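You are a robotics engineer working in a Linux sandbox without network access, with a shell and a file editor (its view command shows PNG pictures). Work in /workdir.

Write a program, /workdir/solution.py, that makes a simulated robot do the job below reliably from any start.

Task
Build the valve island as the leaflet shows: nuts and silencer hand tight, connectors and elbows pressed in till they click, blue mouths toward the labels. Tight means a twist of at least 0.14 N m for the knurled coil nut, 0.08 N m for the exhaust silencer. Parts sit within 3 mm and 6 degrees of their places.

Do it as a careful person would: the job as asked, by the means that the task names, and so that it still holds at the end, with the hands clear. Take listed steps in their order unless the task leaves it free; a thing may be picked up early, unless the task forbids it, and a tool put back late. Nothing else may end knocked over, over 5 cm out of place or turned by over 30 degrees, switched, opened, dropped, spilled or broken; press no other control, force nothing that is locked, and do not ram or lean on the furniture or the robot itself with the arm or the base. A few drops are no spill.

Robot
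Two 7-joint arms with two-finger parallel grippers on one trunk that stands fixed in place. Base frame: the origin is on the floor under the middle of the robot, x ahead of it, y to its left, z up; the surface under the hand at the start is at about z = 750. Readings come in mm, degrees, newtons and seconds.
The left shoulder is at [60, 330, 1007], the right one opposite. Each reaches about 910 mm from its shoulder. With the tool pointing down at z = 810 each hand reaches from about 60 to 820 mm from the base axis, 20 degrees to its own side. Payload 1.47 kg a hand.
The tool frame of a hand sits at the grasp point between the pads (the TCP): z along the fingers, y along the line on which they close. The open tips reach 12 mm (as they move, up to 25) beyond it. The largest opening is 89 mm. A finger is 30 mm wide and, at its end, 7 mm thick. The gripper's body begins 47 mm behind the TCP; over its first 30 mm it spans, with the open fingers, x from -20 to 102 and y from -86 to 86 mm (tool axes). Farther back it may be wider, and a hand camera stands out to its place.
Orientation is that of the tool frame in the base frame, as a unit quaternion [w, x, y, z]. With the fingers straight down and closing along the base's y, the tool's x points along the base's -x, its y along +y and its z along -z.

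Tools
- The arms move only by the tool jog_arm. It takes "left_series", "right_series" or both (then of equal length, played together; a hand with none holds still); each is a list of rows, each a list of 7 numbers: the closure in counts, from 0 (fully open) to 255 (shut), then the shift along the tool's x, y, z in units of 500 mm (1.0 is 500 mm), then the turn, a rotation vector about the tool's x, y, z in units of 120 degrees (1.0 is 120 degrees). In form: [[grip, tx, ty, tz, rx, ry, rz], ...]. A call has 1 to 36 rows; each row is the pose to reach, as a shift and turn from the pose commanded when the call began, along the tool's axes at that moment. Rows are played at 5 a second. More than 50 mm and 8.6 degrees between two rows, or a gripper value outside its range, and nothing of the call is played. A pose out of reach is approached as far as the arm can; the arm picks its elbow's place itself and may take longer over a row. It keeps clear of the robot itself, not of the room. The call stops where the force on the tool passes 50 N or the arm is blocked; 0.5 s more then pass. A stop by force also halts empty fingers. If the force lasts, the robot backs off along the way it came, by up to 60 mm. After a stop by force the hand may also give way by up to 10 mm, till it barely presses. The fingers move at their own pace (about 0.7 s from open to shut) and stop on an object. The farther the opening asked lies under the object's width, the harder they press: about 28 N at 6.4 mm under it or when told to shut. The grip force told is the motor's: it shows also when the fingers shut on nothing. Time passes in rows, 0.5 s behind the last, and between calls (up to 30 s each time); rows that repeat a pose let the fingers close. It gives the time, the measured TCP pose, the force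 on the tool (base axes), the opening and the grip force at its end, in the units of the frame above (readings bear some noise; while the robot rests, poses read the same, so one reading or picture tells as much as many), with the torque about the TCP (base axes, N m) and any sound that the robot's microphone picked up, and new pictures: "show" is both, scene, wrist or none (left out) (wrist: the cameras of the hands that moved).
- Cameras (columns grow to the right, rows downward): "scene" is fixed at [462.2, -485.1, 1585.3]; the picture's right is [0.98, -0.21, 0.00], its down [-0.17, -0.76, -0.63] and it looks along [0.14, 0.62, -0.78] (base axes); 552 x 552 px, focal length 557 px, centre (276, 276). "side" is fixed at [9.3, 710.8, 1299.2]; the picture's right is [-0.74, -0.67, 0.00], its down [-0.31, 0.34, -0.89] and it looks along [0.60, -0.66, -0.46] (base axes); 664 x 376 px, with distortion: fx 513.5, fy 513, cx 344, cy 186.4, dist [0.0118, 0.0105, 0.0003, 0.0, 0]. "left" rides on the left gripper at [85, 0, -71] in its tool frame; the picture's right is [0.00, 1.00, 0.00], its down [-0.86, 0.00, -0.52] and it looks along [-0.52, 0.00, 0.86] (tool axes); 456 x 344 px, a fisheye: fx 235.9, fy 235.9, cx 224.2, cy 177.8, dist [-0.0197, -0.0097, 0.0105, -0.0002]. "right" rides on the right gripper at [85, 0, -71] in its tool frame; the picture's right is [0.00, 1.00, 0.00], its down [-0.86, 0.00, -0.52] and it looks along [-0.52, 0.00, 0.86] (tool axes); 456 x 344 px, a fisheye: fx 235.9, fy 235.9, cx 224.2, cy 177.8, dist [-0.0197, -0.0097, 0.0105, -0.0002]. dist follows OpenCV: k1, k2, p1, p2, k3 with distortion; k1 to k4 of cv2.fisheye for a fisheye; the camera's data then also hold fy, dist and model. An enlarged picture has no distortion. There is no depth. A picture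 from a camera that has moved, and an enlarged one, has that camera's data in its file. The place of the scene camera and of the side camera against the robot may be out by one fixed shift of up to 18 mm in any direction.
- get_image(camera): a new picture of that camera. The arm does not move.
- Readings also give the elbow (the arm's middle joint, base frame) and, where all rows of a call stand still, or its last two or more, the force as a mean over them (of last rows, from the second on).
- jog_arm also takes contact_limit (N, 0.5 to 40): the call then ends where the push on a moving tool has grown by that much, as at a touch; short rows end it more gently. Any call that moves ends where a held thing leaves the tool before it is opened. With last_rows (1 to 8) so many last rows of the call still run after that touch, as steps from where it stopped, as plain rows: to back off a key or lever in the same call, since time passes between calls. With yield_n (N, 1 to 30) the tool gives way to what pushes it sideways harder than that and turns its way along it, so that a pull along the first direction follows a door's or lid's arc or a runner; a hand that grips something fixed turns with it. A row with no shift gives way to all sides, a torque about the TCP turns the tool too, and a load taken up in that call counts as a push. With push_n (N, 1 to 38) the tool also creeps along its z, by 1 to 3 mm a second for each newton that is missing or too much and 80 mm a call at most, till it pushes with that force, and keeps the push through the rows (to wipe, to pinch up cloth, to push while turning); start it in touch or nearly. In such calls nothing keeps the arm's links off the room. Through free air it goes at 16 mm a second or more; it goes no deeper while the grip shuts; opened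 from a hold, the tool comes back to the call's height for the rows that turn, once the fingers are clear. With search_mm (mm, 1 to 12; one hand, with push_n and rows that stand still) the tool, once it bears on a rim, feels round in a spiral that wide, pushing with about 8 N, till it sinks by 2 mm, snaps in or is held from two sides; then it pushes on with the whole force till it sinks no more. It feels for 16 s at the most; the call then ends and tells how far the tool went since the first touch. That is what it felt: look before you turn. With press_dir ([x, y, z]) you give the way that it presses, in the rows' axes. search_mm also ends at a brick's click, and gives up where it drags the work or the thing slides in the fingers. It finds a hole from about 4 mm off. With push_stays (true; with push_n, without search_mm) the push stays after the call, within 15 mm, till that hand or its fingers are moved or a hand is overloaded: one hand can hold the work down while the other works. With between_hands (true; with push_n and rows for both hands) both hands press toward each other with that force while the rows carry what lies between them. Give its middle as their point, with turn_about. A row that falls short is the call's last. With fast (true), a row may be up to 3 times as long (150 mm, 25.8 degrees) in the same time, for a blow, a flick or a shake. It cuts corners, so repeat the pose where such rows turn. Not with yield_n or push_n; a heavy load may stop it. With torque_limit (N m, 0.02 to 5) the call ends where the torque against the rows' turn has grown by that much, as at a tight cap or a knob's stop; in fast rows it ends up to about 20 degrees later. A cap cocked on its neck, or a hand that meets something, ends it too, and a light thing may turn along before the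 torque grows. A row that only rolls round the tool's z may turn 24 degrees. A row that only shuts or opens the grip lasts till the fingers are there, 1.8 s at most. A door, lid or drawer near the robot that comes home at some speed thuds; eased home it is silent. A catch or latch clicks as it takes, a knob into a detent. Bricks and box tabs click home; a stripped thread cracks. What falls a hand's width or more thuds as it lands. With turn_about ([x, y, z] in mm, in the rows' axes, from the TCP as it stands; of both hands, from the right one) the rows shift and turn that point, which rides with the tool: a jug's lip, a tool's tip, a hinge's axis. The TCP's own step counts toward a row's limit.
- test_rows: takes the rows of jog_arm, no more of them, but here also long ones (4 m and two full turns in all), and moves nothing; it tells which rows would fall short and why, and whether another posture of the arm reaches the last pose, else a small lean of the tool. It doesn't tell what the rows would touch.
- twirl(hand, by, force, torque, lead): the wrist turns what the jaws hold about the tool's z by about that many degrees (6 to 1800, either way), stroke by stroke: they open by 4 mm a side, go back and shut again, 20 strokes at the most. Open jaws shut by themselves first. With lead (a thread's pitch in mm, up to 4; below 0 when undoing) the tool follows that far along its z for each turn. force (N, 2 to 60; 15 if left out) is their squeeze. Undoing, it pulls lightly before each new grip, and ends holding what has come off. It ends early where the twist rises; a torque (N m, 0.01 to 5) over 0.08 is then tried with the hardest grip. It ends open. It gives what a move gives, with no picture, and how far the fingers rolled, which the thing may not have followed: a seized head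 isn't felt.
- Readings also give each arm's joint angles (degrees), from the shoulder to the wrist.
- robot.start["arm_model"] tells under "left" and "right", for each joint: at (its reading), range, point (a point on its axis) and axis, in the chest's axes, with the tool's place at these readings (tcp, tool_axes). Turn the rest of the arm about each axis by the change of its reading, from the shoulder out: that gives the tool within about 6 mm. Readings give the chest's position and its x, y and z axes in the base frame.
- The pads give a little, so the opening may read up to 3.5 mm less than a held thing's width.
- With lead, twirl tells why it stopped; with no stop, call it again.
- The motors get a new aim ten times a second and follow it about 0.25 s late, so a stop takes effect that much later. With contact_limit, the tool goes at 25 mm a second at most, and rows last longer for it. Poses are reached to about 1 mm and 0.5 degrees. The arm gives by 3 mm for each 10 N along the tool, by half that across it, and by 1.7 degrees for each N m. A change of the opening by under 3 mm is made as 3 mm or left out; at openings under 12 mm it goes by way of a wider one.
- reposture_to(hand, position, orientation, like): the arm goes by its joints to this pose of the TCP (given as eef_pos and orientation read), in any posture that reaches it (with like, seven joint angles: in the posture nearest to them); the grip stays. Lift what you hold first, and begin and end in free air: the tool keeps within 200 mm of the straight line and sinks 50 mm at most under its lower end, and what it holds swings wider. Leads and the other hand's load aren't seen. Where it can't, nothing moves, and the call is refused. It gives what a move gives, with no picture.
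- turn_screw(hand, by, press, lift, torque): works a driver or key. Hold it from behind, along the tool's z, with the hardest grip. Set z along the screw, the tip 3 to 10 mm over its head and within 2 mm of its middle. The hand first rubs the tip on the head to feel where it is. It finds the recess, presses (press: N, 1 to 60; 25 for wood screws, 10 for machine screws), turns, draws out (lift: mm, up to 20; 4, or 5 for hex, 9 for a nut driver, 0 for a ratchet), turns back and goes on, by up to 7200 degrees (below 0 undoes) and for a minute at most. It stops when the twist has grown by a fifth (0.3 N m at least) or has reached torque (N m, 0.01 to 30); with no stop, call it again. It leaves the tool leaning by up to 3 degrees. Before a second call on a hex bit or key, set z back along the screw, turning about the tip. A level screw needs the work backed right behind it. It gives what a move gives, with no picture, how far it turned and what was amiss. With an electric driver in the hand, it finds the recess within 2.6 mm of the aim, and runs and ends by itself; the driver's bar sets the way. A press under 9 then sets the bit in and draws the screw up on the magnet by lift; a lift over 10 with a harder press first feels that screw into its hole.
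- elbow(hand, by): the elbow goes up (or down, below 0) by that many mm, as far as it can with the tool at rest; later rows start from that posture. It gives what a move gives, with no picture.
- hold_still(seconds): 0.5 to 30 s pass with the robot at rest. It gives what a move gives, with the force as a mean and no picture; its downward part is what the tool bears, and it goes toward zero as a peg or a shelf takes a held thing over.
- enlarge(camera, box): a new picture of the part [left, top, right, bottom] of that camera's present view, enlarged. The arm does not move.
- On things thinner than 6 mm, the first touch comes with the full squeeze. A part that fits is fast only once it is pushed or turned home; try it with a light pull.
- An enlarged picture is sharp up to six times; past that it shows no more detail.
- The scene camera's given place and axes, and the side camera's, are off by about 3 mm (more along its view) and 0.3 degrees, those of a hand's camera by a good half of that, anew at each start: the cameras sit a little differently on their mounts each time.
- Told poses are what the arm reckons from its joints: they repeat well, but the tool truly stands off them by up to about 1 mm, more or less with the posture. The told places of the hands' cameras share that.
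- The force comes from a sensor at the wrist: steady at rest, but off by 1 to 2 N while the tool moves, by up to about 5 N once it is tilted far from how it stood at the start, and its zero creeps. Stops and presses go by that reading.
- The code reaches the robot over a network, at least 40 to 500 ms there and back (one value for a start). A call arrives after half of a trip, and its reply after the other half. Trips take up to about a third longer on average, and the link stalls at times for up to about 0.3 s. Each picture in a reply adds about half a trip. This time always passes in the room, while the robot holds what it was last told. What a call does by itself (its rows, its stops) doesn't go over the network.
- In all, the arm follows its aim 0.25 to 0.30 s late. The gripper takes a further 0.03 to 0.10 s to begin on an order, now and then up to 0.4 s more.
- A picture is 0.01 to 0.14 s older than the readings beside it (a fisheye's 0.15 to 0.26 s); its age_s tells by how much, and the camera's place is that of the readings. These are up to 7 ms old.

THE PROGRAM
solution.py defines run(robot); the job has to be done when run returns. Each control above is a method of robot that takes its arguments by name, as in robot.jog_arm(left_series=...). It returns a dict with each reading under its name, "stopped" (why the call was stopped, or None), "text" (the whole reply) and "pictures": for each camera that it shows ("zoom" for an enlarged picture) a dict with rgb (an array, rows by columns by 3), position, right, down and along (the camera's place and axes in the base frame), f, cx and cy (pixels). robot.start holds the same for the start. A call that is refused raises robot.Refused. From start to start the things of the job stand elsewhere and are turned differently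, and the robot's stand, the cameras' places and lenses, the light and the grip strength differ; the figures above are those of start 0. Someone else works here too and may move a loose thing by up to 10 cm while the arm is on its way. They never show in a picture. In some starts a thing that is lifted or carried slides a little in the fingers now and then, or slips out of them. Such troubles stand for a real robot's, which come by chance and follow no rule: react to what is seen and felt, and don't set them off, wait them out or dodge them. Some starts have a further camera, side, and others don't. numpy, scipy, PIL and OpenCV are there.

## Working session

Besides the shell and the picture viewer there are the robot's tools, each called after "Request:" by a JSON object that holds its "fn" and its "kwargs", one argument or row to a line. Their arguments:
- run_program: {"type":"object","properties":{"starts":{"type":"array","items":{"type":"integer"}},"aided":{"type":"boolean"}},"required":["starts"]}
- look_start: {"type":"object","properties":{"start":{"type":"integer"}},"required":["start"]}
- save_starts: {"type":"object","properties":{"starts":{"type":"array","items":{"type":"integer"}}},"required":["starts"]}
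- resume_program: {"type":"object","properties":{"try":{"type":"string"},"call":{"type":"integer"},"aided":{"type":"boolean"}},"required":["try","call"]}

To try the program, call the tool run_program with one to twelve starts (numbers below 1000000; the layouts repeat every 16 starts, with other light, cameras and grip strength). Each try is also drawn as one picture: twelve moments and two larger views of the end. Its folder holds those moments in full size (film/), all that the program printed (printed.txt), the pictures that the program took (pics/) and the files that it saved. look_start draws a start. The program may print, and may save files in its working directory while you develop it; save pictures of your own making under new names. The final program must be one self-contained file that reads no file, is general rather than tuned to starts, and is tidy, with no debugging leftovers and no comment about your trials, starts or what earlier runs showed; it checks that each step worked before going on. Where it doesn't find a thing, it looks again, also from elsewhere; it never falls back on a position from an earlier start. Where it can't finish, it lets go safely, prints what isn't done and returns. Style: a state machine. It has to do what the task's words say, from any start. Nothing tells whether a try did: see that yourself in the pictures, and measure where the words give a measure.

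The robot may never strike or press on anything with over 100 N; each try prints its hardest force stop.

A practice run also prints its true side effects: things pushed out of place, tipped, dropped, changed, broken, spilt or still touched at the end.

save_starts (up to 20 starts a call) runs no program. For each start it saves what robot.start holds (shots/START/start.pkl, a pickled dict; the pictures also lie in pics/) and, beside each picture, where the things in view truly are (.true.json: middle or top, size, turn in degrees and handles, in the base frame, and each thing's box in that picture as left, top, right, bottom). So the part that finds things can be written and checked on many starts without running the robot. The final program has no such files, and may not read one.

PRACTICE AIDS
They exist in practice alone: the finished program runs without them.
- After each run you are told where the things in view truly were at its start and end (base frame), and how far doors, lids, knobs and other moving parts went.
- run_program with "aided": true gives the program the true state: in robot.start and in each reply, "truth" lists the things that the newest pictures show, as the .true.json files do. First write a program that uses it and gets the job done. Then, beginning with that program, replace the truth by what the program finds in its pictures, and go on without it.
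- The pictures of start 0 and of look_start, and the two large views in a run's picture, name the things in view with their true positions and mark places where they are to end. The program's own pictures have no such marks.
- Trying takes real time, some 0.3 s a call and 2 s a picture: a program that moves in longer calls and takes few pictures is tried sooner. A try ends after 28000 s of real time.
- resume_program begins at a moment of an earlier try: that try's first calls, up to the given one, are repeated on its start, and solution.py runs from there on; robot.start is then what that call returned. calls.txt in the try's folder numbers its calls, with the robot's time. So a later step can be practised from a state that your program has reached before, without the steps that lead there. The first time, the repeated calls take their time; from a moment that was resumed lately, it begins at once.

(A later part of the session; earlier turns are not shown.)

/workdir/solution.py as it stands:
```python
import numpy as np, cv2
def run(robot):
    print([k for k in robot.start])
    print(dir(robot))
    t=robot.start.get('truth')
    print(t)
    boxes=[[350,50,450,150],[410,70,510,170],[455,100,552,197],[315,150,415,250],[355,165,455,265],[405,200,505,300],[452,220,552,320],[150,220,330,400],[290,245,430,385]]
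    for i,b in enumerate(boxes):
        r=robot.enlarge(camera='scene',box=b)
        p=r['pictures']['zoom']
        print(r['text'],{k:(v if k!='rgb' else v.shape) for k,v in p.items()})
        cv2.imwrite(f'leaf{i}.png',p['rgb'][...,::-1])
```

Request:
{"fn": "run_program", "kwargs": {
  "starts": [6],
  "aided": true
}}

```text
start 6: the program ran to its end; ended at 1 s after 9 calls; force stops 0; side effects: none; picture: runs/002_start6/film.png
truly, at the start (base frame, mm): valve coil middle [707.0, 233.0, 765.0], turned 31.0 degrees; valve coil middle [398.0, 377.0, 765.0], turned 133.0 degrees; valve coil middle [654.0, 416.0, 765.0], turned -92.0 degrees; valve coil middle [497.0, 321.0, 765.0], turned -67.0 degrees; knurled coil nut middle [396.0, 8.0, 756.0], turned 139.0 degrees; knurled coil nut middle [399.0, 180.0, 756.0], turned -107.0 degrees; knurled coil nut middle [647.0, 355.0, 756.0], turned 106.0 degrees; knurled coil nut middle [546.0, 381.0, 756.0], turned -36.0 degrees; coil connector middle [732.0, 27.0, 761.0], turned -96.0 degrees; coil connector middle [405.0, 82.0, 761.0], turned 114.0 degrees; coil connector middle [737.0, -258.0, 761.0], turned 137.0 degrees; coil connector middle [745.0, -82.0, 761.0], turned 171.0 degrees; air elbow middle [674.0, 147.0, 757.0], turned 94.0 degrees; air elbow middle [495.0, -176.0, 757.0], turned -135.0 degrees; air elbow middle [438.0, -249.0, 757.0], turned -2.0 degrees; air elbow middle [607.0, -147.0, 757.0], turned -162.0 degrees
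truly, at the end (base frame, mm): valve coil middle [707.0, 233.0, 765.0], turned 31.0 degrees; valve coil middle [398.0, 377.0, 765.0], turned 133.0 degrees; valve coil middle [654.0, 416.0, 765.0], turned -92.0 degrees; valve coil middle [497.0, 321.0, 765.0], turned -67.0 degrees; knurled coil nut middle [396.0, 8.0, 756.0], turned 139.0 degrees; knurled coil nut middle [399.0, 180.0, 756.0], turned -107.0 degrees; knurled coil nut middle [647.0, 355.0, 756.0], turned 106.0 degrees; knurled coil nut middle [546.0, 381.0, 756.0], turned -36.0 degrees; coil connector middle [732.0, 27.0, 761.0], turned -96.0 degrees; coil connector middle [405.0, 82.0, 761.0], turned 114.0 degrees; coil connector middle [737.0, -258.0, 761.0], turned 137.0 degrees; coil connector middle [745.0, -82.0, 761.0], turned 171.0 degrees; air elbow middle [674.0, 147.0, 757.0], turned 94.0 degrees; air elbow middle [495.0, -176.0, 757.0], turned -135.0 degrees; air elbow middle [438.0, -249.0, 757.0], turned -2.0 degrees; air elbow middle [607.0, -147.0, 757.0], turned -162.0 degrees
 'cx': -408.5, 'cy': 1247.5, 'age_s': 0.045, 'rgb': (552, 552, 3)}
5.52 times; it has an f, cx and cy of its own {'position': array([ 171.8, -547.7, 1494.8]), 'right': array([ 0.7982, -0.6024,  0.    ]), 'down': array([-0.4188, -0.5549, -0.7188]), 'along': array([ 0.433 ,  0.5737, -0.6952]), 'f': 3547.8, 'cx': -739.7, 'cy': 1137.1, 'age_s': 0.038, 'rgb': (552, 552, 3)}
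5.69 times; it has an f, cx and cy of its own {'position': array([ 171.8, -547.7, 1494.8]), 'right': array([ 0.7982, -0.6024,  0.    ]), 'down': array([-0.4188, -0.5549, -0.7188]), 'along': array([ 0.433 ,  0.5737, -0.6952]), 'f': 3657.5, 'cx': -1018.6, 'cy': 1001.6, 'age_s': 0.031, 'rgb': (552, 552, 3)}
5.52 times; it has an f, cx and cy of its own {'position': array([ 171.8, -547.7, 1494.8]), 'right': array([ 0.7982, -0.6024,  0.    ]), 'down': array([-0.4188, -0.5549, -0.7188]), 'along': array([ 0.433 ,  0.5737, -0.6952]), 'f': 3547.8, 'cx': -215.3, 'cy': 695.5, 'age_s': 0.025, 'rgb': (552, 552, 3)}
5.52 times; it has an f, cx and cy of its own {'position': array([ 171.8, -547.7, 1494.8]), 'right': array([ 0.7982, -0.6024,  0.    ]), 'down': array([-0.4188, -0.5549, -0.7188]), 'along': array([ 0.433 ,  0.5737, -0.6952]), 'f': 3547.8, 'cx': -436.1, 'cy': 612.7, 'age_s': 0.041, 'rgb': (552, 552, 3)}
5.52 times; it has an f, cx and cy of its own {'position': array([ 171.8, -547.7, 1494.8]), 'right': array([ 0.7982, -0.6024,  0.    ]), 'down': array([-0.4188, -0.5549, -0.7188]), 'along': array([ 0.433 ,  0.5737, -0.6952]), 'f': 3547.8, 'cx': -712.1, 'cy': 419.5, 'age_s': 0.035, 'rgb': (552, 552, 3)}
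5.52 times; it has an f, cx and cy of its own {'position': array([ 171.8, -547.7, 1494.8]), 'right': array([ 0.7982, -0.6024,  0.    ]), 'down': array([-0.4188, -0.5549, -0.7188]), 'along': array([ 0.433 ,  0.5737, -0.6952]), 'f': 3547.8, 'cx': -971.5, 'cy': 309.1, 'age_s': 0.038, 'rgb': (552, 552, 3)}
3.07 times; it has an f, cx and cy of its own {'position': array([ 171.8, -547.7, 1494.8]), 'right': array([ 0.7982, -0.6024,  0.    ]), 'down': array([-0.4188, -0.5549, -0.7188]), 'along': array([ 0.433 ,  0.5737, -0.6952]), 'f': 1971.0, 'cx': 386.4, 'cy': 171.7, 'age_s': 0.021, 'rgb': (552, 552, 3)}
3.94 times; it has an f, cx and cy of its own {'position': array([ 171.8, -547.7, 1494.8]), 'right': array([ 0.7982, -0.6024,  0.    ]), 'down': array([-0.4188, -0.5549, -0.7188]), 'along': array([ 0.433 ,  0.5737, -0.6952]), 'f': 2534.2, 'cx': -55.2, 'cy': 122.2, 'age_s': 0.038, 'rgb': (552, 552, 3)}
```

```bash
cd /workdir; ls -R runs/002_start6 | head -60; head -c 3000 runs/002_start6/printed.txt; cat > mont.py <<'EOF'
import sys,cv2,numpy as np
def mont(files,out,cols=2,size=None):
    ims=[cv2.imread(f) if isinstance(f,str) else f for f in files]
    if size: ims=[cv2.resize(i,None,fx=size/i.shape[1],fy=size/i.shape[1],interpolation=cv2.INTER_AREA if size<i.shape[1] else cv2.INTER_CUBIC) for i in ims]
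    h=max(i.shape[0] for i in ims); w=max(i.shape[1] for i in ims)
    rows=(len(ims)+cols-1)//cols
    M=np.zeros((rows*h,cols*w,3),np.uint8)
    for k,i in enumerate(ims):
        r,c=divmod(k,cols); M[r*h:r*h+i.shape[0],c*w:c*w+i.shape[1]]=i
    cv2.imwrite(out,M)
if __name__=='__main__':
    mont(sys.argv[4:],sys.argv[1],int(sys.argv[2]),int(sys.argv[3]) or None)
EOF
R=runs/002_start6; python3 mont.py tmp/a.png 2 0 $R/leaf{0,1,2,3}.png; python3 mont.py tmp/b.png 2 0 $R/leaf{4,5,6,7}.png
```

```text
runs/002_start6:
calls.txt
film
film.png
leaf0.png
leaf1.png
leaf2.png
leaf3.png
leaf4.png
leaf5.png
leaf6.png
leaf7.png
leaf8.png
pics
printed.txt
solution.py

runs/002_start6/film:
00_0s.png
01_0s.png
02_0s.png
03_0s.png
04_0s.png
05_0s.png
06_1s.png
07_1s.png
08_1s.png
09_1s.png
10_1s.png
11_1s.png

runs/002_start6/pics:
000_left.json
000_left.png
000_right.json
000_right.png
000_scene.json
000_scene.png
000_side.json
000_side.png
001_zoom.json
001_zoom.png
002_zoom.json
002_zoom.png
003_zoom.json
003_zoom.png
004_zoom.json
004_zoom.png
005_zoom.json
005_zoom.png
006_zoom.json
006_zoom.png
007_zoom.json
007_zoom.png
008_zoom.json
008_zoom.png
009_zoom.json
009_zoom.png
['stopped', 'text', 'time', 'left_eef_pos', 'left_orientation', 'left_force', 'left_wrist_torque', 'left_gripper_width', 'left_gripper_force', 'left_joint angles', 'left_elbow', 'right_eef_pos', 'right_orientation', 'right_force', 'right_wrist_torque', 'right_gripper_width', 'right_gripper_force', 'right_joint angles', 'right_elbow', 'chest position', 'chest axes', 'truth', 'pictures', 'arm_model']
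['Refused', '__class__', '__delattr__', '__dict__', '__dir__', '__doc__', '__eq__', '__firstlineno__', '__format__', '__ge__', '__getattr__', '__getattribute__', '__getstate__', '__gt__', '__hash__', '__init__', '__init_subclass__', '__le__', '__lt__', '__module__', '__ne__', '__new__', '__reduce__', '__reduce_ex__', '__repr__', '__setattr__', '__sizeof__', '__static_attributes__', '__str__', '__subclasshook__', '__weakref__', '_answer', '_n', 'start']
[{'name': 'valve coil', 'centre': [707.0, 233.0, 765.0], 'size': [22.0, 60.0, 30.0], 'yaw': 31.0, 'tilt': 0, 'foot_top_z': [750.0, 780.0]}, {'name': 'valve coil', 'centre': [398.0, 377.0, 765.0], 'size': [22.0, 60.0, 30.0], 'yaw': 133.0, 'tilt': 0, 'foot_top_z': [750.0, 780.0]}, {'name': 'valve coil', 'centre': [654.0, 416.0, 765.0], 'size': [22.0, 60.0, 30.0], 'yaw': -92.0, 'tilt': 0, 'foot_top_z': [750.0, 780.0]}, {'name': 'valve coil', 'centre': [497.0, 321.0, 765.0], 'size': [22.0, 60.0, 30.0], 'yaw': -67.0, 'tilt': 0, 'foot_top_z': [750.0, 780.0]}, {'name': 'knurled coil nut', 'centre': [396.0, 8.0, 756.0], 'size': [21.0, 21.0, 13.0], 'yaw': 139.0, 'tilt': 0, 'foot_top_z': [750.0, 763.0]}, {'name': 'knurled coil nut', 'centre': [399.0, 180.0, 756.0], 'size': [21.0, 21.0, 13.0], 'yaw': -107.0, 'tilt': 0, 'foot_top_z': [750.0, 763.0]}, {'name': 'knurled coil nut', 'centre': [647.0, 355.0, 756.0], 'size': [21.0, 21.0, 13.0], 'yaw': 106.0, 'tilt': 0, 'foot_top_z': [750.0, 763.0]}, {'name': 'knurled coil nut', 'centre': [546.0, 381.0, 756.0], 'size': [21.0, 21.0, 13.0], 'yaw': -36.0, 'tilt': 0, 'foot_top_z': [750.0, 763.0]}, {'name': 'coil connector', 'centre': [732.0, 27.0, 761.0], 'size': [22.0, 27.0, 27.0], 'yaw': -96.0, 'tilt': 90, 'foot_top_z': [750.0, 772.0]}, {'name': 'coil connector', 'centre': [405.0, 82.0, 761.0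], 'size': [22.0, 27.0, 27.0], 'yaw': 114.0, 'tilt': 90, 'foot_top_z': [750.0, 772.0]}, {'name': 'coil connector', 'centre': [737.0, -258.0, 761.0], 'size': [22.0, 27.0, 27.0], 'yaw': 137.0, 'tilt': 90, 'foot_top_z': [750.0, 772.0]}, {'name': 'coil connector', 'centre': [745.0, -82.0, 761.0], 'size': [22.0, 27.0, 27.0], 'yaw': 171.0, 'tilt': 90, 'foot_top_z': [750.0, 772.0]}, {'name': 'air elbow', 'centre': [674.0, 147.0, 757.0], 'size': [14.0, 29.0, 40.0], 'yaw': 94.0, 'tilt': 90, 'foot_top_z': [750.0, 764.0]}, {'name': 'air elbow', 'centre': [495.0, -176.0, 757.0], 'size': [14.0, 29.0, 40.0], 'yaw': -135.0, 'tilt': 90, 'foot_top_z': [750.0, 764.0]}, {'name': 'air elbow', 'centre': [438.0, -249.0, 757.0], 'size': [14.0, 29.0, 40.0], 'yaw': -2.0, 'tilt': 90, 'foot_top_z': [750.0, 764.0]}
```

View /workdir/tmp/a.png

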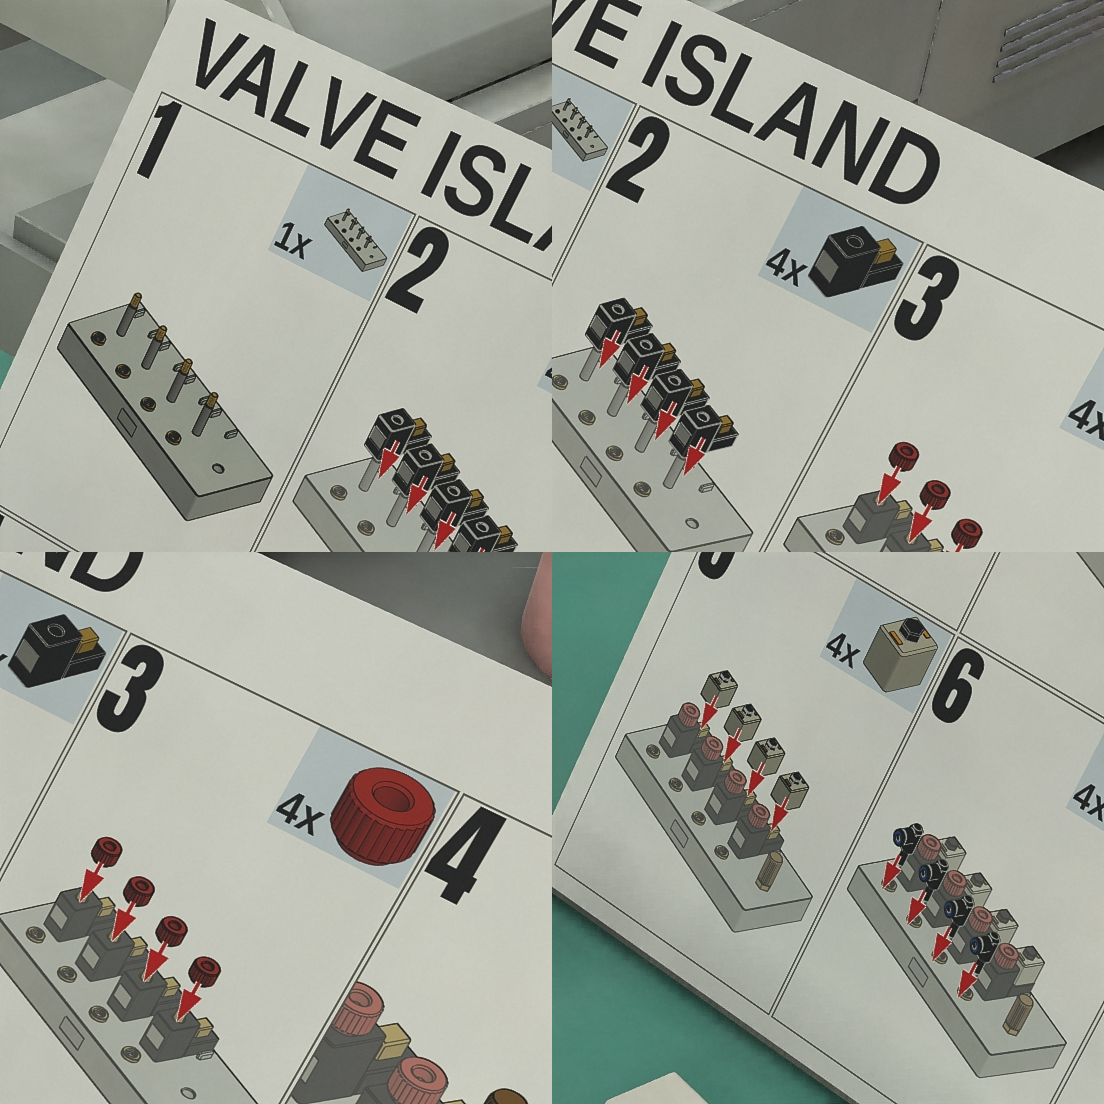

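View /workdir/tmp/b.png

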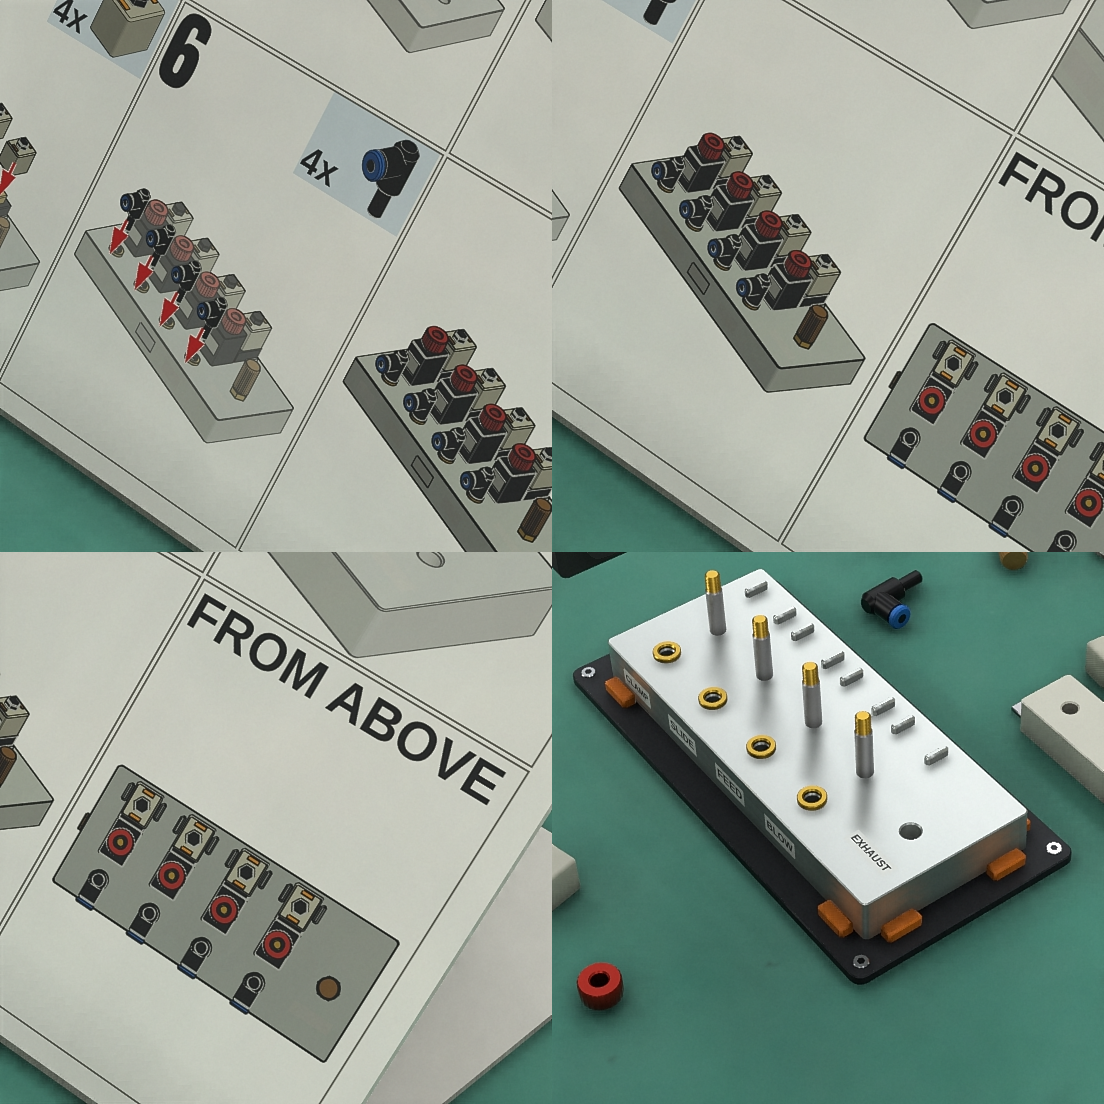

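View /workdir/runs/002_start6/leaf8.png

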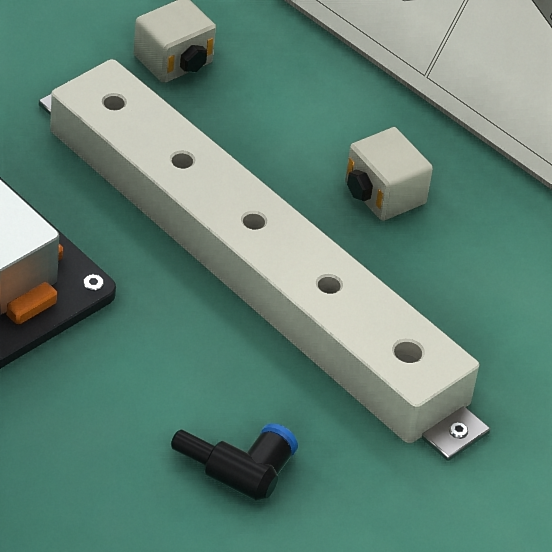

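View /workdir/runs/002_start6/film.png

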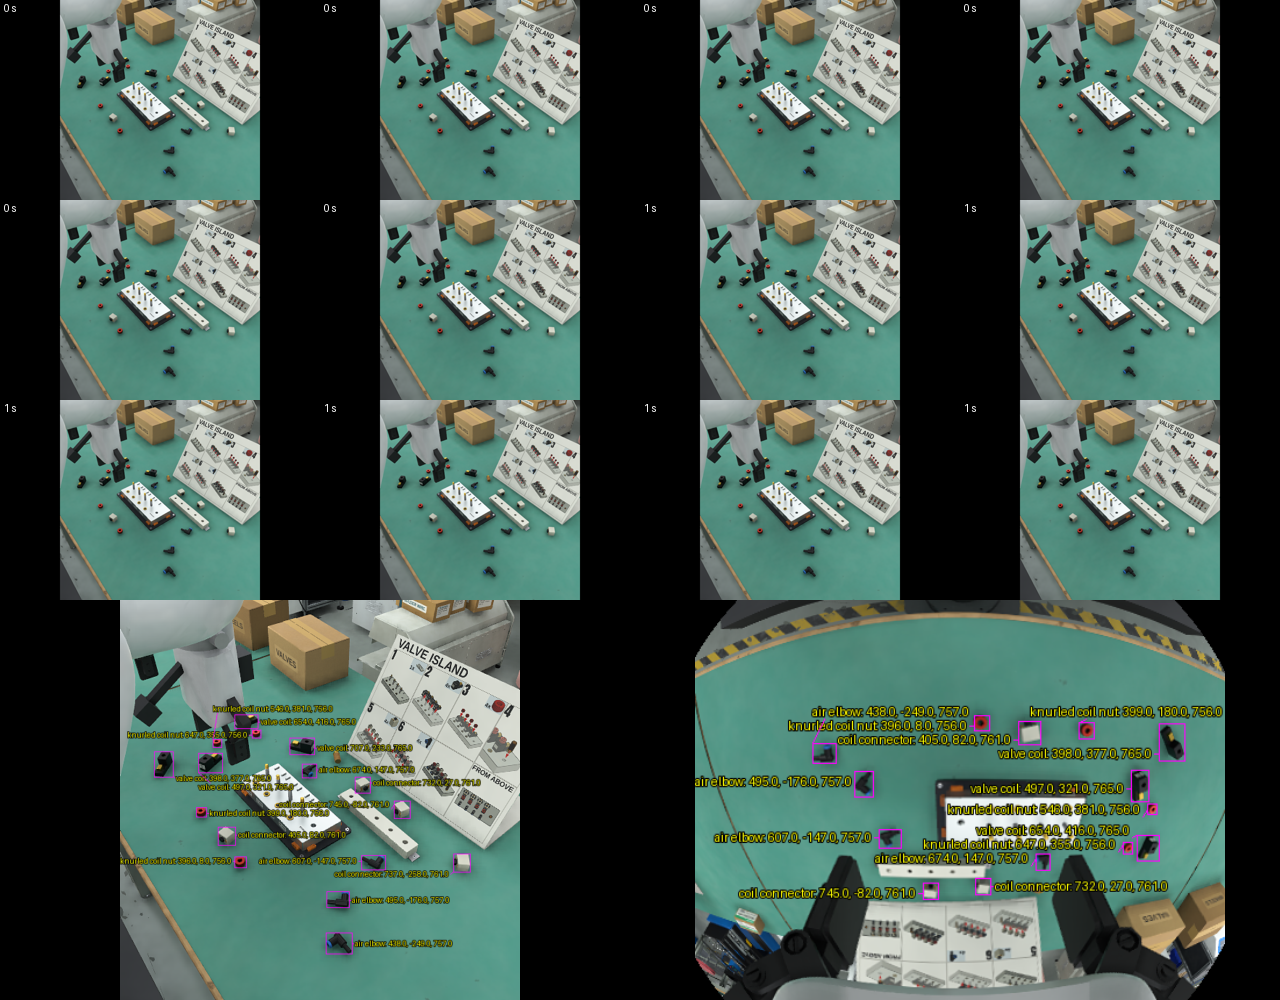

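```bash
cd /workdir; cat runs/002_start6/calls.txt; python3 -c "
import json,numpy as np
allp={}
for s in range(16):
    names={}
    for c in ['scene','left','right','side']:
        try: t=json.load(open(f'shots/{s}/pics/000_{c}.true.json'))
        except: continue
        for x in t['things']: names.setdefault(x['name'],{})[tuple(x['centre'])]=x
    for k,v in names.items():
        for x in v.values(): allp.setdefault(k,[]).append(x['centre']+[x['tilt']]+x['size']+x['foot_top_z'])
for k,v in allp.items():
    v=np.array(v); print(k,v.min(0),v.max(0))
"
```

```text
1 0.1 s enlarge
2 0.2 s enlarge
3 0.4 s enlarge
4 0.6 s enlarge
5 0.7 s enlarge
6 0.9 s enlarge
7 1.0 s enlarge
8 1.2 s enlarge
9 1.3 s enlarge
valve coil [277. -55. 765.   0.  22.  60.  30. 750. 780.] [790. 461. 765.   0.  22.  60.  30. 750. 780.]
knurled coil nut [ 323. -308.  756.    0.   21.   21.   13.  750.  763.] [775. 400. 756.   0.  21.  21.  13. 750. 763.]
coil connector [ 253. -452.  761.   90.   22.   27.   27.  750.  772.] [808. 161. 761.  90.  22.  27.  27. 750. 772.]
air elbow [ 308. -390.  757.    0.   14.   29.   40.  748.  764.] [803. 300. 776.  97.  14.  29.  40. 756. 796.]
```

```bash
cd /workdir; cat > truthlib.py <<'EOF'
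import json
def things(s):
    names={}
    for c in ['scene','left','right','side']:
        try: t=json.load(open(f'/workdir/shots/{s}/pics/000_{c}.true.json'))
        except: continue
        for x in t['things']: names[tuple(x['centre'])]=x
    return list(names.values())
EOF
python3 -c "
from truthlib import *
import numpy as np,cv2
M=np.full((900,1300,3),255,np.uint8)
col={'valve coil':(0,0,0),'knurled coil nut':(0,0,255),'coil connector':(0,180,0),'air elbow':(255,0,0)}
for s in range(16):
    T=things(s)
    for x in T:
        if x['name']=='air elbow' and x['tilt']!=90: print(s,x)
        c=x['centre']; cv2.circle(M,(int(650-c[1]),int(900-c[0])),5,col[x['name']],-1)
    P=np.array([x['centre'][:2] for x in T]); D=np.linalg.norm(P[:,None]-P,axis=2)+np.eye(len(P))*1e3
    print(s,'min dist',D.min().round())
for v in range(0,900,100): cv2.line(M,(0,900-v),(1300,900-v),(200,200,200)); cv2.putText(M,str(v),(0,900-v),0,.5,(0,0,0))
for v in range(-600,700,100): cv2.line(M,(650-v,0),(650-v,900),(200,200,200)); cv2.putText(M,str(v),(650-v,20),0,.5,(0,0,0))
cv2.imwrite('tmp/a.png',M)
"
```

```text
0 min dist 65.0
1 min dist 69.0
2 min dist 58.0
3 min dist 53.0
4 min dist 55.0
5 min dist 58.0
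6 min dist 61.0
7 {'name': 'air elbow', 'centre': [639.0, 79.0, 759.0], 'size': [14.0, 29.0, 40.0], 'yaw': 8.0, 'tilt': 96, 'foot_top_z': [749.0, 768.0], 'box': [379, 200, 393, 210]}
7 min dist 63.0
8 min dist 67.0
9 min dist 68.0
10 min dist 67.0
11 min dist 60.0
12 {'name': 'air elbow', 'centre': [724.0, 10.0, 776.0], 'size': [14.0, 29.0, 40.0], 'yaw': -46.0, 'tilt': 0, 'foot_top_z': [756.0, 796.0], 'box': [478, 223, 491, 237]}
12 min dist 71.0
13 min dist 66.0
14 {'name': 'air elbow', 'centre': [585.0, -100.0, 759.0], 'size': [14.0, 29.0, 40.0], 'yaw': 15.0, 'tilt': 97, 'foot_top_z': [749.0, 769.0], 'box': [395, 238, 413, 253]}
14 min dist 60.0
15 min dist 66.0
```

View /workdir/tmp/a.png

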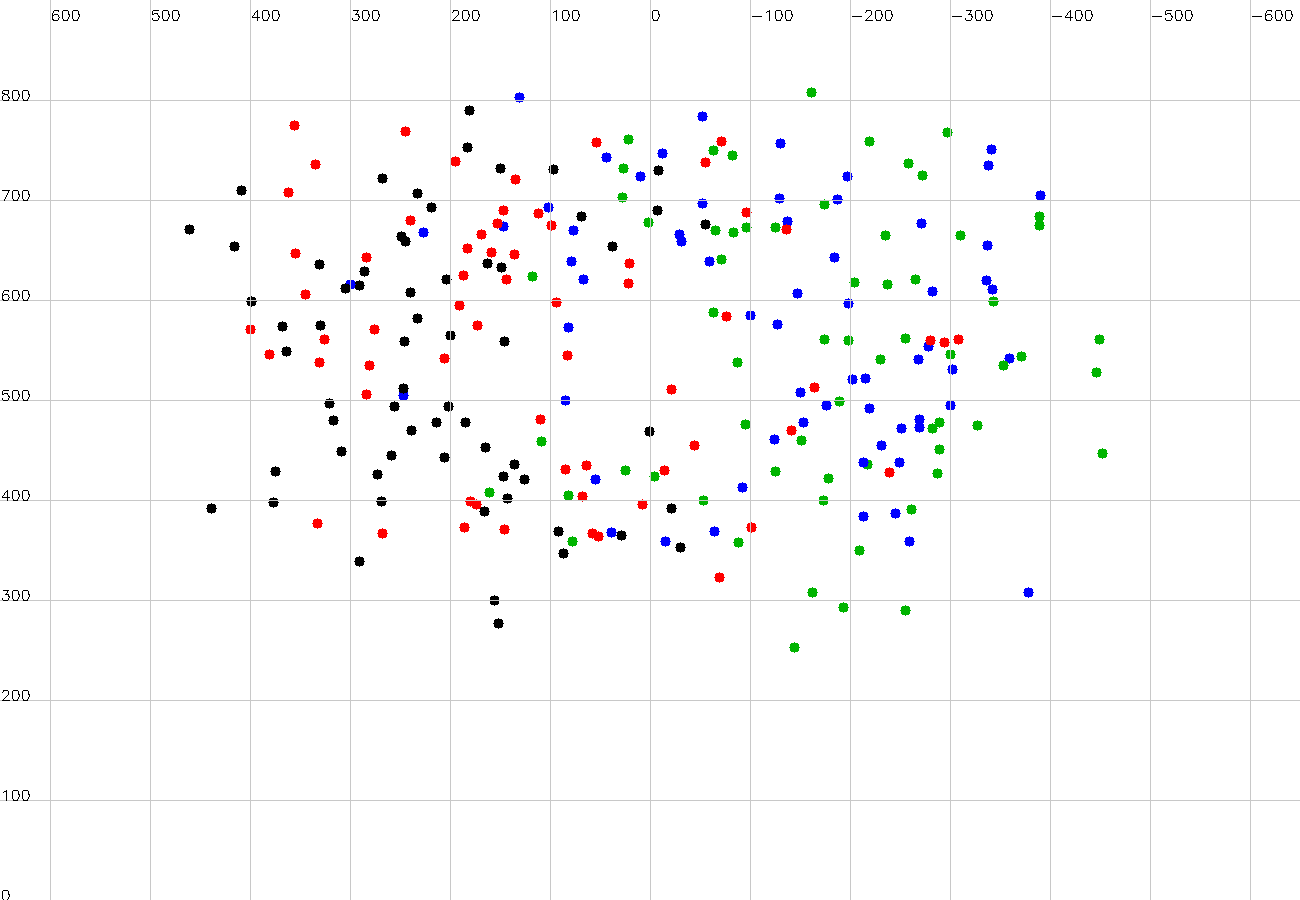

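```bash
cd /workdir; mkdir -p dev; cat > dev/base0.py <<'EOF'
import numpy as np, cv2, pickle, time
from scipy.spatial.transform import Rotation as Rot
np.set_printoptions(precision=2,suppress=True,linewidth=160)
def qR(q): return Rot.from_quat([q[1],q[2],q[3],q[0]]).as_matrix()
def Rz(a): return Rot.from_euler('z',a,degrees=True).as_matrix()
def Ry(a): return Rot.from_euler('y',a,degrees=True).as_matrix()
def Rx(a): return Rot.from_euler('x',a,degrees=True).as_matrix()
DOWN=np.diag([-1.,1,-1])
def down(yaw): return Rz(yaw)@DOWN
class B:
    def __init__(s,robot):
        s.r=robot; s.last=robot.start; s.g={'left':0,'right':0}; s.n=0; s.log=[]
    def pose(s,h): return np.array(s.last[h+'_eef_pos']),qR(s.last[h+'_orientation'])
    def call(s,name,**k):
        r=getattr(s.r,name)(**k)
        if 'left_eef_pos' in r or 'right_eef_pos' in r: s.last={**s.last,**r}
        return r
    def rows(s,h,p,R,g,step=45,ang=8):
        p0,R0=s.pose(h); d=R0.T@(np.array(p)-p0); rv=Rot.from_matrix(R0.T@R).as_rotvec(degrees=True)
        n=max(1,int(np.ceil(max(np.linalg.norm(d)/step,np.linalg.norm(rv)/ang))))
        return [[g,*(d*k/n/500),*(rv*k/n/120)] for k in range(1,n+1)]
    def move(s,h,p,R=None,g=None,step=45,hold=1,**k):
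        if R is None: R=s.pose(h)[1]
        if g is not None: s.g[h]=g
        rows=s.rows(h,p,R,s.g[h],step); rows+= [rows[-1]]*hold
        r=s.call('jog_arm',**{h+'_series':[[float(x) for x in q] for q in rows[:36]]},**k)
        p1,R1=s.pose(h)
        print('move',h,np.array(p),'err',p1-p,Rot.from_matrix(R1@R.T).as_rotvec(degrees=True),'F',r[h+'_force'],'w',r[h+'_gripper_width'],r[h+'_gripper_force'],'J',r[h+'_joint angles'],'t',r['time'],r['stopped'])
        return r
    def grip(s,h,g,n=1):
        s.g[h]=g
        r=s.call('jog_arm',**{h+'_series':[[g,0,0,0,0,0,0]]*n}); print('grip',g,r[h+'_gripper_width'],r[h+'_gripper_force'],r[h+'_force'],r['time']); return r
    def keep(s,name,p,h=None):
        cv2.imwrite(name+'.png',p['rgb'][...,::-1]); pickle.dump({'pic':p,'state':{k:v for k,v in s.last.items() if k not in('pictures','arm_model')},'hand':h},open(name+'.pkl','wb')); return p
    def img(s,cam,name):
        return s.keep(name,s.r.get_image(camera=cam)['pictures'][cam],cam)
    def zoom(s,cam,box,name):
        return s.keep(name,s.r.enlarge(camera=cam,box=[int(b) for b in box])['pictures']['zoom'],cam)
    def handcam(s,h):
        p,R=s.pose(h); ref=s.r.start['pictures'][h]
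        return dict(position=p+R@[85,0,-71],right=R@[0,1,0],down=R@[-.856,0,-.517],along=R@[-.517,0,.856],f=ref['f'],cx=ref['cx'],cy=ref['cy'],model='fisheye',dist=ref['dist'])
    def zoom_at(s,cam,P,half,name):
        c=s.handcam(cam) if cam in('left','right') else s.r.start['pictures'][cam]
        u,v=proj(c,P); return s.zoom(cam,[u-half,v-half,u+half,v+half],name)
def proj(c,P):
    d=np.asarray(P,float)-c['position']; x,y,z=d@c['right'],d@c['down'],d@c['along']
    if c.get('model')=='fisheye':
        r=np.hypot(x,y)+1e-9; t=np.arctan2(r,z); k=c['dist']; td=t*(1+k[0]*t**2+k[1]*t**4+k[2]*t**6+k[3]*t**8)
        return np.stack([c['cx']+c['f']*td*x/r,c['cy']+c['f']*td*y/r],-1)
    return np.stack([c['cx']+c['f']*x/z,c['cy']+c.get('fy',c['f'])*y/z],-1)
EOF
cat > dev/e1.py <<'EOF'
def run(robot):
    b=B(robot)
    r=b.move('left',[500,80,950],down(0)); print(r['text'])
    b.img('left','l0')
    p=b.zoom('left',[0,0,456,344],'z0'); print({k:(v if k!='rgb' else v.shape) for k,v in p.items()})
    p=b.zoom('left',[124,78,324,278],'z1'); print({k:(v if k!='rgb' else v.shape) for k,v in p.items()})
    p=b.zoom('left',[300,200,400,300],'z2'); print({k:(v if k!='rgb' else v.shape) for k,v in p.items()})
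    p=b.zoom('left',[100,150,300,250],'z3'); print({k:(v if k!='rgb' else v.shape) for k,v in p.items()})
    for g in [0,50,100,150,180,200,220,240,255]:
        b.grip('left',g,2); b.img('left',f'g{g}')
    b.grip('left',0)
    print(robot.test_rows(left_series=[[0,0,0,0,0,0,1.0],[0,0,0,0,0,0,1.5],[0,0,0,0,0,0,2.5]]))
    print(robot.test_rows(left_series=[[0,0,0,0,0,0,-.5],[0,0,0,0,0,0,-1.0],[0,0,0,0,0,0,-1.5]]))
    print(robot.test_rows(left_series=[[0,-.5,0,0,0,0,0],[0,-1,0,0,0,0,0]]))
    r=robot.hold_still(seconds=.5); print(r['text'], list(r))
EOF
cat dev/base0.py dev/e1.py > solution.py
```

```text
(no output)
```

Request:
{"fn": "run_program", "kwargs": {
  "starts": [6],
  "aided": true
}}

```text
start 6: the program ran to its end; ended at 18 s after 29 calls; force stops 0; side effects: none; picture: runs/003_start6/film.png
truly, at the start (base frame, mm): valve coil middle [707.0, 233.0, 765.0], turned 31.0 degrees; valve coil middle [398.0, 377.0, 765.0], turned 133.0 degrees; valve coil middle [654.0, 416.0, 765.0], turned -92.0 degrees; valve coil middle [497.0, 321.0, 765.0], turned -67.0 degrees; knurled coil nut middle [396.0, 8.0, 756.0], turned 139.0 degrees; knurled coil nut middle [399.0, 180.0, 756.0], turned -107.0 degrees; knurled coil nut middle [647.0, 355.0, 756.0], turned 106.0 degrees; knurled coil nut middle [546.0, 381.0, 756.0], turned -36.0 degrees; coil connector middle [732.0, 27.0, 761.0], turned -96.0 degrees; coil connector middle [405.0, 82.0, 761.0], turned 114.0 degrees; coil connector middle [737.0, -258.0, 761.0], turned 137.0 degrees; coil connector middle [745.0, -82.0, 761.0], turned 171.0 degrees; air elbow middle [674.0, 147.0, 757.0], turned 94.0 degrees; air elbow middle [495.0, -176.0, 757.0], turned -135.0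 degrees; air elbow middle [438.0, -249.0, 757.0], turned -2.0 degrees; air elbow middle [607.0, -147.0, 757.0], turned -162.0 degrees
truly, at the end (base frame, mm): valve coil middle [707.0, 233.0, 765.0], turned 31.0 degrees; valve coil middle [398.0, 377.0, 765.0], turned 133.0 degrees; valve coil middle [654.0, 416.0, 765.0], turned -92.0 degrees; valve coil middle [497.0, 321.0, 765.0], turned -67.0 degrees; knurled coil nut middle [396.0, 8.0, 756.0], turned 139.0 degrees; knurled coil nut middle [399.0, 180.0, 756.0], turned -107.0 degrees; knurled coil nut middle [647.0, 355.0, 756.0], turned 106.0 degrees; knurled coil nut middle [546.0, 381.0, 756.0], turned -36.0 degrees; coil connector middle [732.0, 27.0, 761.0], turned -96.0 degrees; coil connector middle [405.0, 82.0, 761.0], turned 114.0 degrees; coil connector middle [737.0, -258.0, 761.0], turned 137.0 degrees; coil connector middle [745.0, -82.0, 761.0], turned 171.0 degrees; air elbow middle [674.0, 147.0, 757.0], turned 94.0 degrees; air elbow middle [495.0, -176.0, 757.0], turned -135.0 degrees; air elbow middle [438.0, -249.0, 757.0], turned -2.0 degrees; air elbow middle [607.0, -147.0, 757.0], turned -162.0 degrees
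urled coil nut', 'centre': [546.0, 381.0, 756.0], 'size': [21.0, 21.0, 13.0], 'yaw': -36.0, 'tilt': 0, 'foot_top_z': [750.0, 763.0]}, {'name': 'coil connector', 'centre': [732.0, 27.0, 761.0], 'size': [22.0, 27.0, 27.0], 'yaw': -96.0, 'tilt': 90, 'foot_top_z': [750.0, 772.0]}, {'name': 'coil connector', 'centre': [405.0, 82.0, 761.0], 'size': [22.0, 27.0, 27.0], 'yaw': 114.0, 'tilt': 90, 'foot_top_z': [750.0, 772.0]}, {'name': 'coil connector', 'centre': [737.0, -258.0, 761.0], 'size': [22.0, 27.0, 27.0], 'yaw': 137.0, 'tilt': 90, 'foot_top_z': [750.0, 772.0]}, {'name': 'coil connector', 'centre': [745.0, -82.0, 761.0], 'size': [22.0, 27.0, 27.0], 'yaw': 171.0, 'tilt': 90, 'foot_top_z': [750.0, 772.0]}, {'name': 'air elbow', 'centre': [674.0, 147.0, 757.0], 'size': [14.0, 29.0, 40.0], 'yaw': 94.0, 'tilt': 90, 'foot_top_z': [750.0, 764.0]}, {'name': 'air elbow', 'centre': [495.0, -176.0, 757.0], 'size': [14.0, 29.0, 40.0], 'yaw': -135.0, 'tilt': 90, 'foot_top_z': [750.0, 764.0]}, {'name': 'air elbow', 'centre': [438.0, -249.0, 757.0], 'size': [14.0, 29.0, 40.0], 'yaw': -2.0, 'tilt': 90, 'foot_top_z': [750.0, 764.0]}, {'name': 'air elbow', 'centre': [607.0, -147.0, 757.0], 'size': [14.0, 29.0, 40.0], 'yaw': -162.0, 'tilt': 90, 'foot_top_z': [750.0, 764.0]}], 'pictures': {}}
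time: 17.6
left_eef_pos: [499.8, 79.8, 949.7]
left_orientation: [0.0, -0.002, 1.0, 0.001]
left_force: [0.2, 0.0, -0.4]
left_mean force: [0.18, -0.01, -0.4]
left_wrist_torque: [0.01, 0.03, 0.0]
left_gripper_width: 88.9
left_gripper_force: 0.0
left_joint angles: [57.4, 8.9, -29.3, 110.4, 4.8, 61.9, -153.6]
left_elbow: [129.9, 268.0, 1289.0]
right_eef_pos: [390.9, -26.2, 1082.5]
right_orientation: [0.0, 0.0, 1.0, 0.001]
right_force: [-0.1, -0.1, 0.2]
right_mean force: [-0.05, 0.03, 0.27]
right_wrist_torque: [0.0, -0.01, 0.0]
right_gripper_width: 88.9
right_gripper_force: 0.0
right_joint angles: [38.4, -5.8, 3.9, 104.4, 0.4, 81.3, -137.8]
right_elbow: [75.0, -313.1, 1303.9]
chest position: [-0.0, 0.1, 1007.2]
chest axes: [[1.0, 0.0, 0.0], [0.0, 1.0, 0.0], [0.0, 0.0, 1.0]] ['stopped', 'text', 'time', 'left_eef_pos', 'left_orientation', 'left_force', 'left_mean force', 'left_wrist_torque', 'left_gripper_width', 'left_gripper_force', 'left_joint angles', 'left_elbow', 'right_eef_pos', 'right_orientation', 'right_force', 'right_mean force', 'right_wrist_torque', 'right_gripper_width', 'right_gripper_force', 'right_joint angles', 'right_elbow', 'chest position', 'chest axes', 'truth', 'pictures']
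```

```bash
cd /workdir; R=runs/003_start6; cut -c1-700 $R/printed.txt | head -60; cat $R/calls.txt;  python3 mont.py tmp/a.png 3 0 $R/{l0,z0,z1,z2,z3,g150,g200,g240,g255}.png
```

```text
move left [500  80 950] err [ 0.3  0.1 -0.9] [ 0.11  0.11 -0.23] F [0.1, -0.1, 0.1] w 88.9 0.2 J [57.4, 9.0, -29.4, 110.3, 4.9, 62.0, -154.3] t 2.0 None
time: 2.0
left_eef_pos: [500.3, 80.1, 949.1]
left_orientation: [-0.001, 0.002, 1.0, 0.001]
left_force: [0.1, -0.1, 0.1]
left_wrist_torque: [0.02, 0.02, 0.0]
left_gripper_width: 88.9
left_gripper_force: 0.2
left_joint angles: [57.4, 9.0, -29.4, 110.3, 4.9, 62.0, -154.3]
left_elbow: [131.0, 267.0, 1288.9]
right_eef_pos: [391.1, -26.6, 1082.4]
right_orientation: [0.0, 0.0, 1.0, 0.001]
right_force: [-0.1, -0.1, 0.1]
right_wrist_torque: [0.02, -0.02, 0.0]
right_gripper_width: 88.9
right_gripper_force: 0.0
right_joint angles: [38.4, -5.8, 3.9, 104.5, 0.4, 81.3, -137.8]
right_elbow: [75.0, -313.1, 1303.9]
left joints allow a turn about the tool's z of: [20.0, -350.0]
chest position: [-0.0, 0.1, 1007.2]
chest axes: [[1.0, -0.0001, 0.0], [0.0001, 1.0, 0.0], [0.0, 0.0, 1.0]]
{'position': array([ 415.4,   80.9, 1019.8]), 'right': array([0.01, 1.  , 0.  ]), 'down': array([ 0.86, -0.01,  0.52]), 'along': array([ 0.52, -0.  , -0.86]), 'f': 106.3, 'cx': 227.8, 'cy': 227.8, 'age_s': 0.189, 'rgb': (456, 456, 3)}
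{'position': array([ 414.9,   80.5, 1019.8]), 'right': array([0.01, 1.  , 0.  ]), 'down': array([ 0.86, -0.01,  0.52]), 'along': array([ 0.52, -0.  , -0.86]), 'f': 467.0, 'cx': 228.3, 'cy': 227.3, 'age_s': 0.182, 'rgb': (456, 456, 3)}
{'position': array([ 414.7,   80.3, 1019.8]), 'right': array([0.01, 1.  , 0.  ]), 'down': array([ 0.86, -0.01,  0.52]), 'along': array([ 0.52, -0.  , -0.86]), 'f': 606.2, 'cx': -203.1, 'cy': -30.8, 'age_s': 0.209, 'rgb': (456, 456, 3)}
{'position': array([ 414.7,   80.3, 1019.8]), 'right': array([0.01, 1.  , 0.  ]), 'down': array([ 0.86, -0.01,  0.52]), 'along': array([ 0.52, -0.  , -0.86]), 'f': 477.2, 'cx': 290.7, 'cy': 174.8, 'age_s': 0.202, 'rgb': (456, 456, 3)}
grip 0 88.9 0.0 [0.3, 0.1, -0.2] 3.8
grip 50 72.1 0.0 [0.2, 0.2, -0.3] 5.2
grip 100 53.9 0.0 [0.1, 0.1, -0.3] 6.5
grip 150 36.8 0.1 [0.2, 0.1, -0.4] 7.9
grip 180 25.9 0.1 [0.2, 0.1, -0.3] 9.2
grip 200 18.9 0.1 [0.2, 0.0, -0.4] 10.6
grip 220 11.9 0.1 [0.2, -0.1, -0.4] 12.0
grip 240 5.9 0.0 [0.2, -0.1, -0.3] 13.1
grip 255 0.0 22.1 [0.2, 0.0, -0.4] 14.5
grip 0 88.9 0.1 [0.2, 0.0, -0.4] 16.2
{'stopped': None, 'text': 'left hand would fall short: row 1, 2, 3 (row 1: joint 7 at its end (1 is at the shoulder); short by 1.0 mm and 47.0 degrees; another posture of the arm reaches the last pose)', 'left hand would fall short': 'row 1, 2, 3 (row 1: joint 7 at its end (1 is at the shoulder); short by 1.0 mm and 47.0 degrees; another posture of the arm reaches the last pose)', 'truth': [{'name': 'valve coil', 'centre': [707.0, 233.0, 765.0], 'size': [22.0, 60.0, 30.0], 'yaw': 31.0, 'tilt': 0, 'foot_top_z': [750.0, 780.0]}, {'name': 'valve coil', 'centre': [398.0, 377.0, 765.0], 'size': [22.0, 60.0, 30.0], 'yaw': 133.0, 'tilt': 0, 'foot_top_z': [750.0, 780.0]}, {'name': 'valve coil', 'cen
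{'stopped': None, 'text': 'every row is in reach', 'every row is in reach': '', 'truth': [{'name': 'valve coil', 'centre': [707.0, 233.0, 765.0], 'size': [22.0, 60.0, 30.0], 'yaw': 31.0, 'tilt': 0, 'foot_top_z': [750.0, 780.0]}, {'name': 'valve coil', 'centre': [398.0, 377.0, 765.0], 'size': [22.0, 60.0, 30.0], 'yaw': 133.0, 'tilt': 0, 'foot_top_z': [750.0, 780.0]}, {'name': 'valve coil', 'centre': [654.0, 416.0, 765.0], 'size': [22.0, 60.0, 30.0], 'yaw': -92.0, 'tilt': 0, 'foot_top_z': [750.0, 780.0]}, {'name': 'valve coil', 'centre': [497.0, 321.0, 765.0], 'size': [22.0, 60.0, 30.0], 'yaw': -67.0, 'tilt': 0, 'foot_top_z': [750.0, 780.0]}, {'name': 'knurled coil nut', 'centre': [396.0, 8.0,
{'stopped': None, 'text': 'left hand would fall short: row 1, 2 (row 1: the arm is stretched; short by 40.0 mm and 0.0 degrees; no clear posture reaches the last pose from here)', 'left hand would fall short': 'row 1, 2 (row 1: the arm is stretched; short by 40.0 mm and 0.0 degrees; no clear posture reaches the last pose from here)', 'truth': [{'name': 'valve coil', 'centre': [707.0, 233.0, 765.0], 'size': [22.0, 60.0, 30.0], 'yaw': 31.0, 'tilt': 0, 'foot_top_z': [750.0, 780.0]}, {'name': 'valve coil', 'centre': [398.0, 377.0, 765.0], 'size': [22.0, 60.0, 30.0], 'yaw': 133.0, 'tilt': 0, 'foot_top_z': [750.0, 780.0]}, {'name': 'valve coil', 'centre': [654.0, 416.0, 765.0], 'size': [22.0, 60.0
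time: 17.6
left_eef_pos: [499.8, 79.8, 949.7]
left_orientation: [0.0, -0.002, 1.0, 0.001]
left_force: [0.2, 0.0, -0.4]
left_mean force: [0.18, -0.01, -0.4]
left_wrist_torque: [0.01, 0.03, 0.0]
left_gripper_width: 88.9
left_gripper_force: 0.0
left_joint angles: [57.4, 8.9, -29.3, 110.4, 4.8, 61.9, -153.6]
left_elbow: [129.9, 268.0, 1289.0]
right_eef_pos: [390.9, -26.2, 1082.5]
right_orientation: [0.0, 0.0, 1.0, 0.001]
right_force: [-0.1, -0.1, 0.2]
right_mean force: [-0.05, 0.03, 0.27]
right_wrist_torque: [0.0, -0.01, 0.0]
right_gripper_width: 88.9
right_gripper_force: 0.0
right_joint angles: [38.4, -5.8, 3.9, 104.4, 0.4, 81.3, -137.8]
right_elbow: [75.0, -313.1, 1303.9]
chest position: [-0.0, 0.1, 1007.2]
chest axes: [[1.0, 0.0, 0.0], [0.0, 1.0, 0.0], [0.0, 0.0, 1.0]] ['stopped', 'text', 'time', 'left_eef_pos', 'left_orientation', 'left_force', 'left_mean force', 'left_wrist_torque', 'left_gripper_width', 'left_gripper_force', 'left_joint angles', 'left_elbow', 'right_eef_pos', 'right_orientation', 'right_force', 'right_mean force', 'right_wrist_torque', 'right_gripper_width', 'right_gripper_force', 'right_joint angles', 'right_elbow', 'chest position', 'chest axes', 'truth', 'pictures']
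1 2.0 s jog_arm
2 2.1 s get_image
3 2.2 s enlarge
4 2.4 s enlarge
5 2.6 s enlarge
6 2.7 s enlarge
7 3.8 s jog_arm
8 3.9 s get_image
9 5.2 s jog_arm
10 5.3 s get_image
11 6.5 s jog_arm
12 6.6 s get_image
13 7.9 s jog_arm
14 8.0 s get_image
15 9.2 s jog_arm
16 9.3 s get_image
17 10.6 s jog_arm
18 10.7 s get_image
19 12.0 s jog_arm
20 12.1 s get_image
21 13.1 s jog_arm
22 13.2 s get_image
23 14.5 s jog_arm
24 14.6 s get_image
25 16.2 s jog_arm
26 16.3 s test_rows
27 16.4 s test_rows
28 16.5 s test_rows
29 17.6 s hold_still
```

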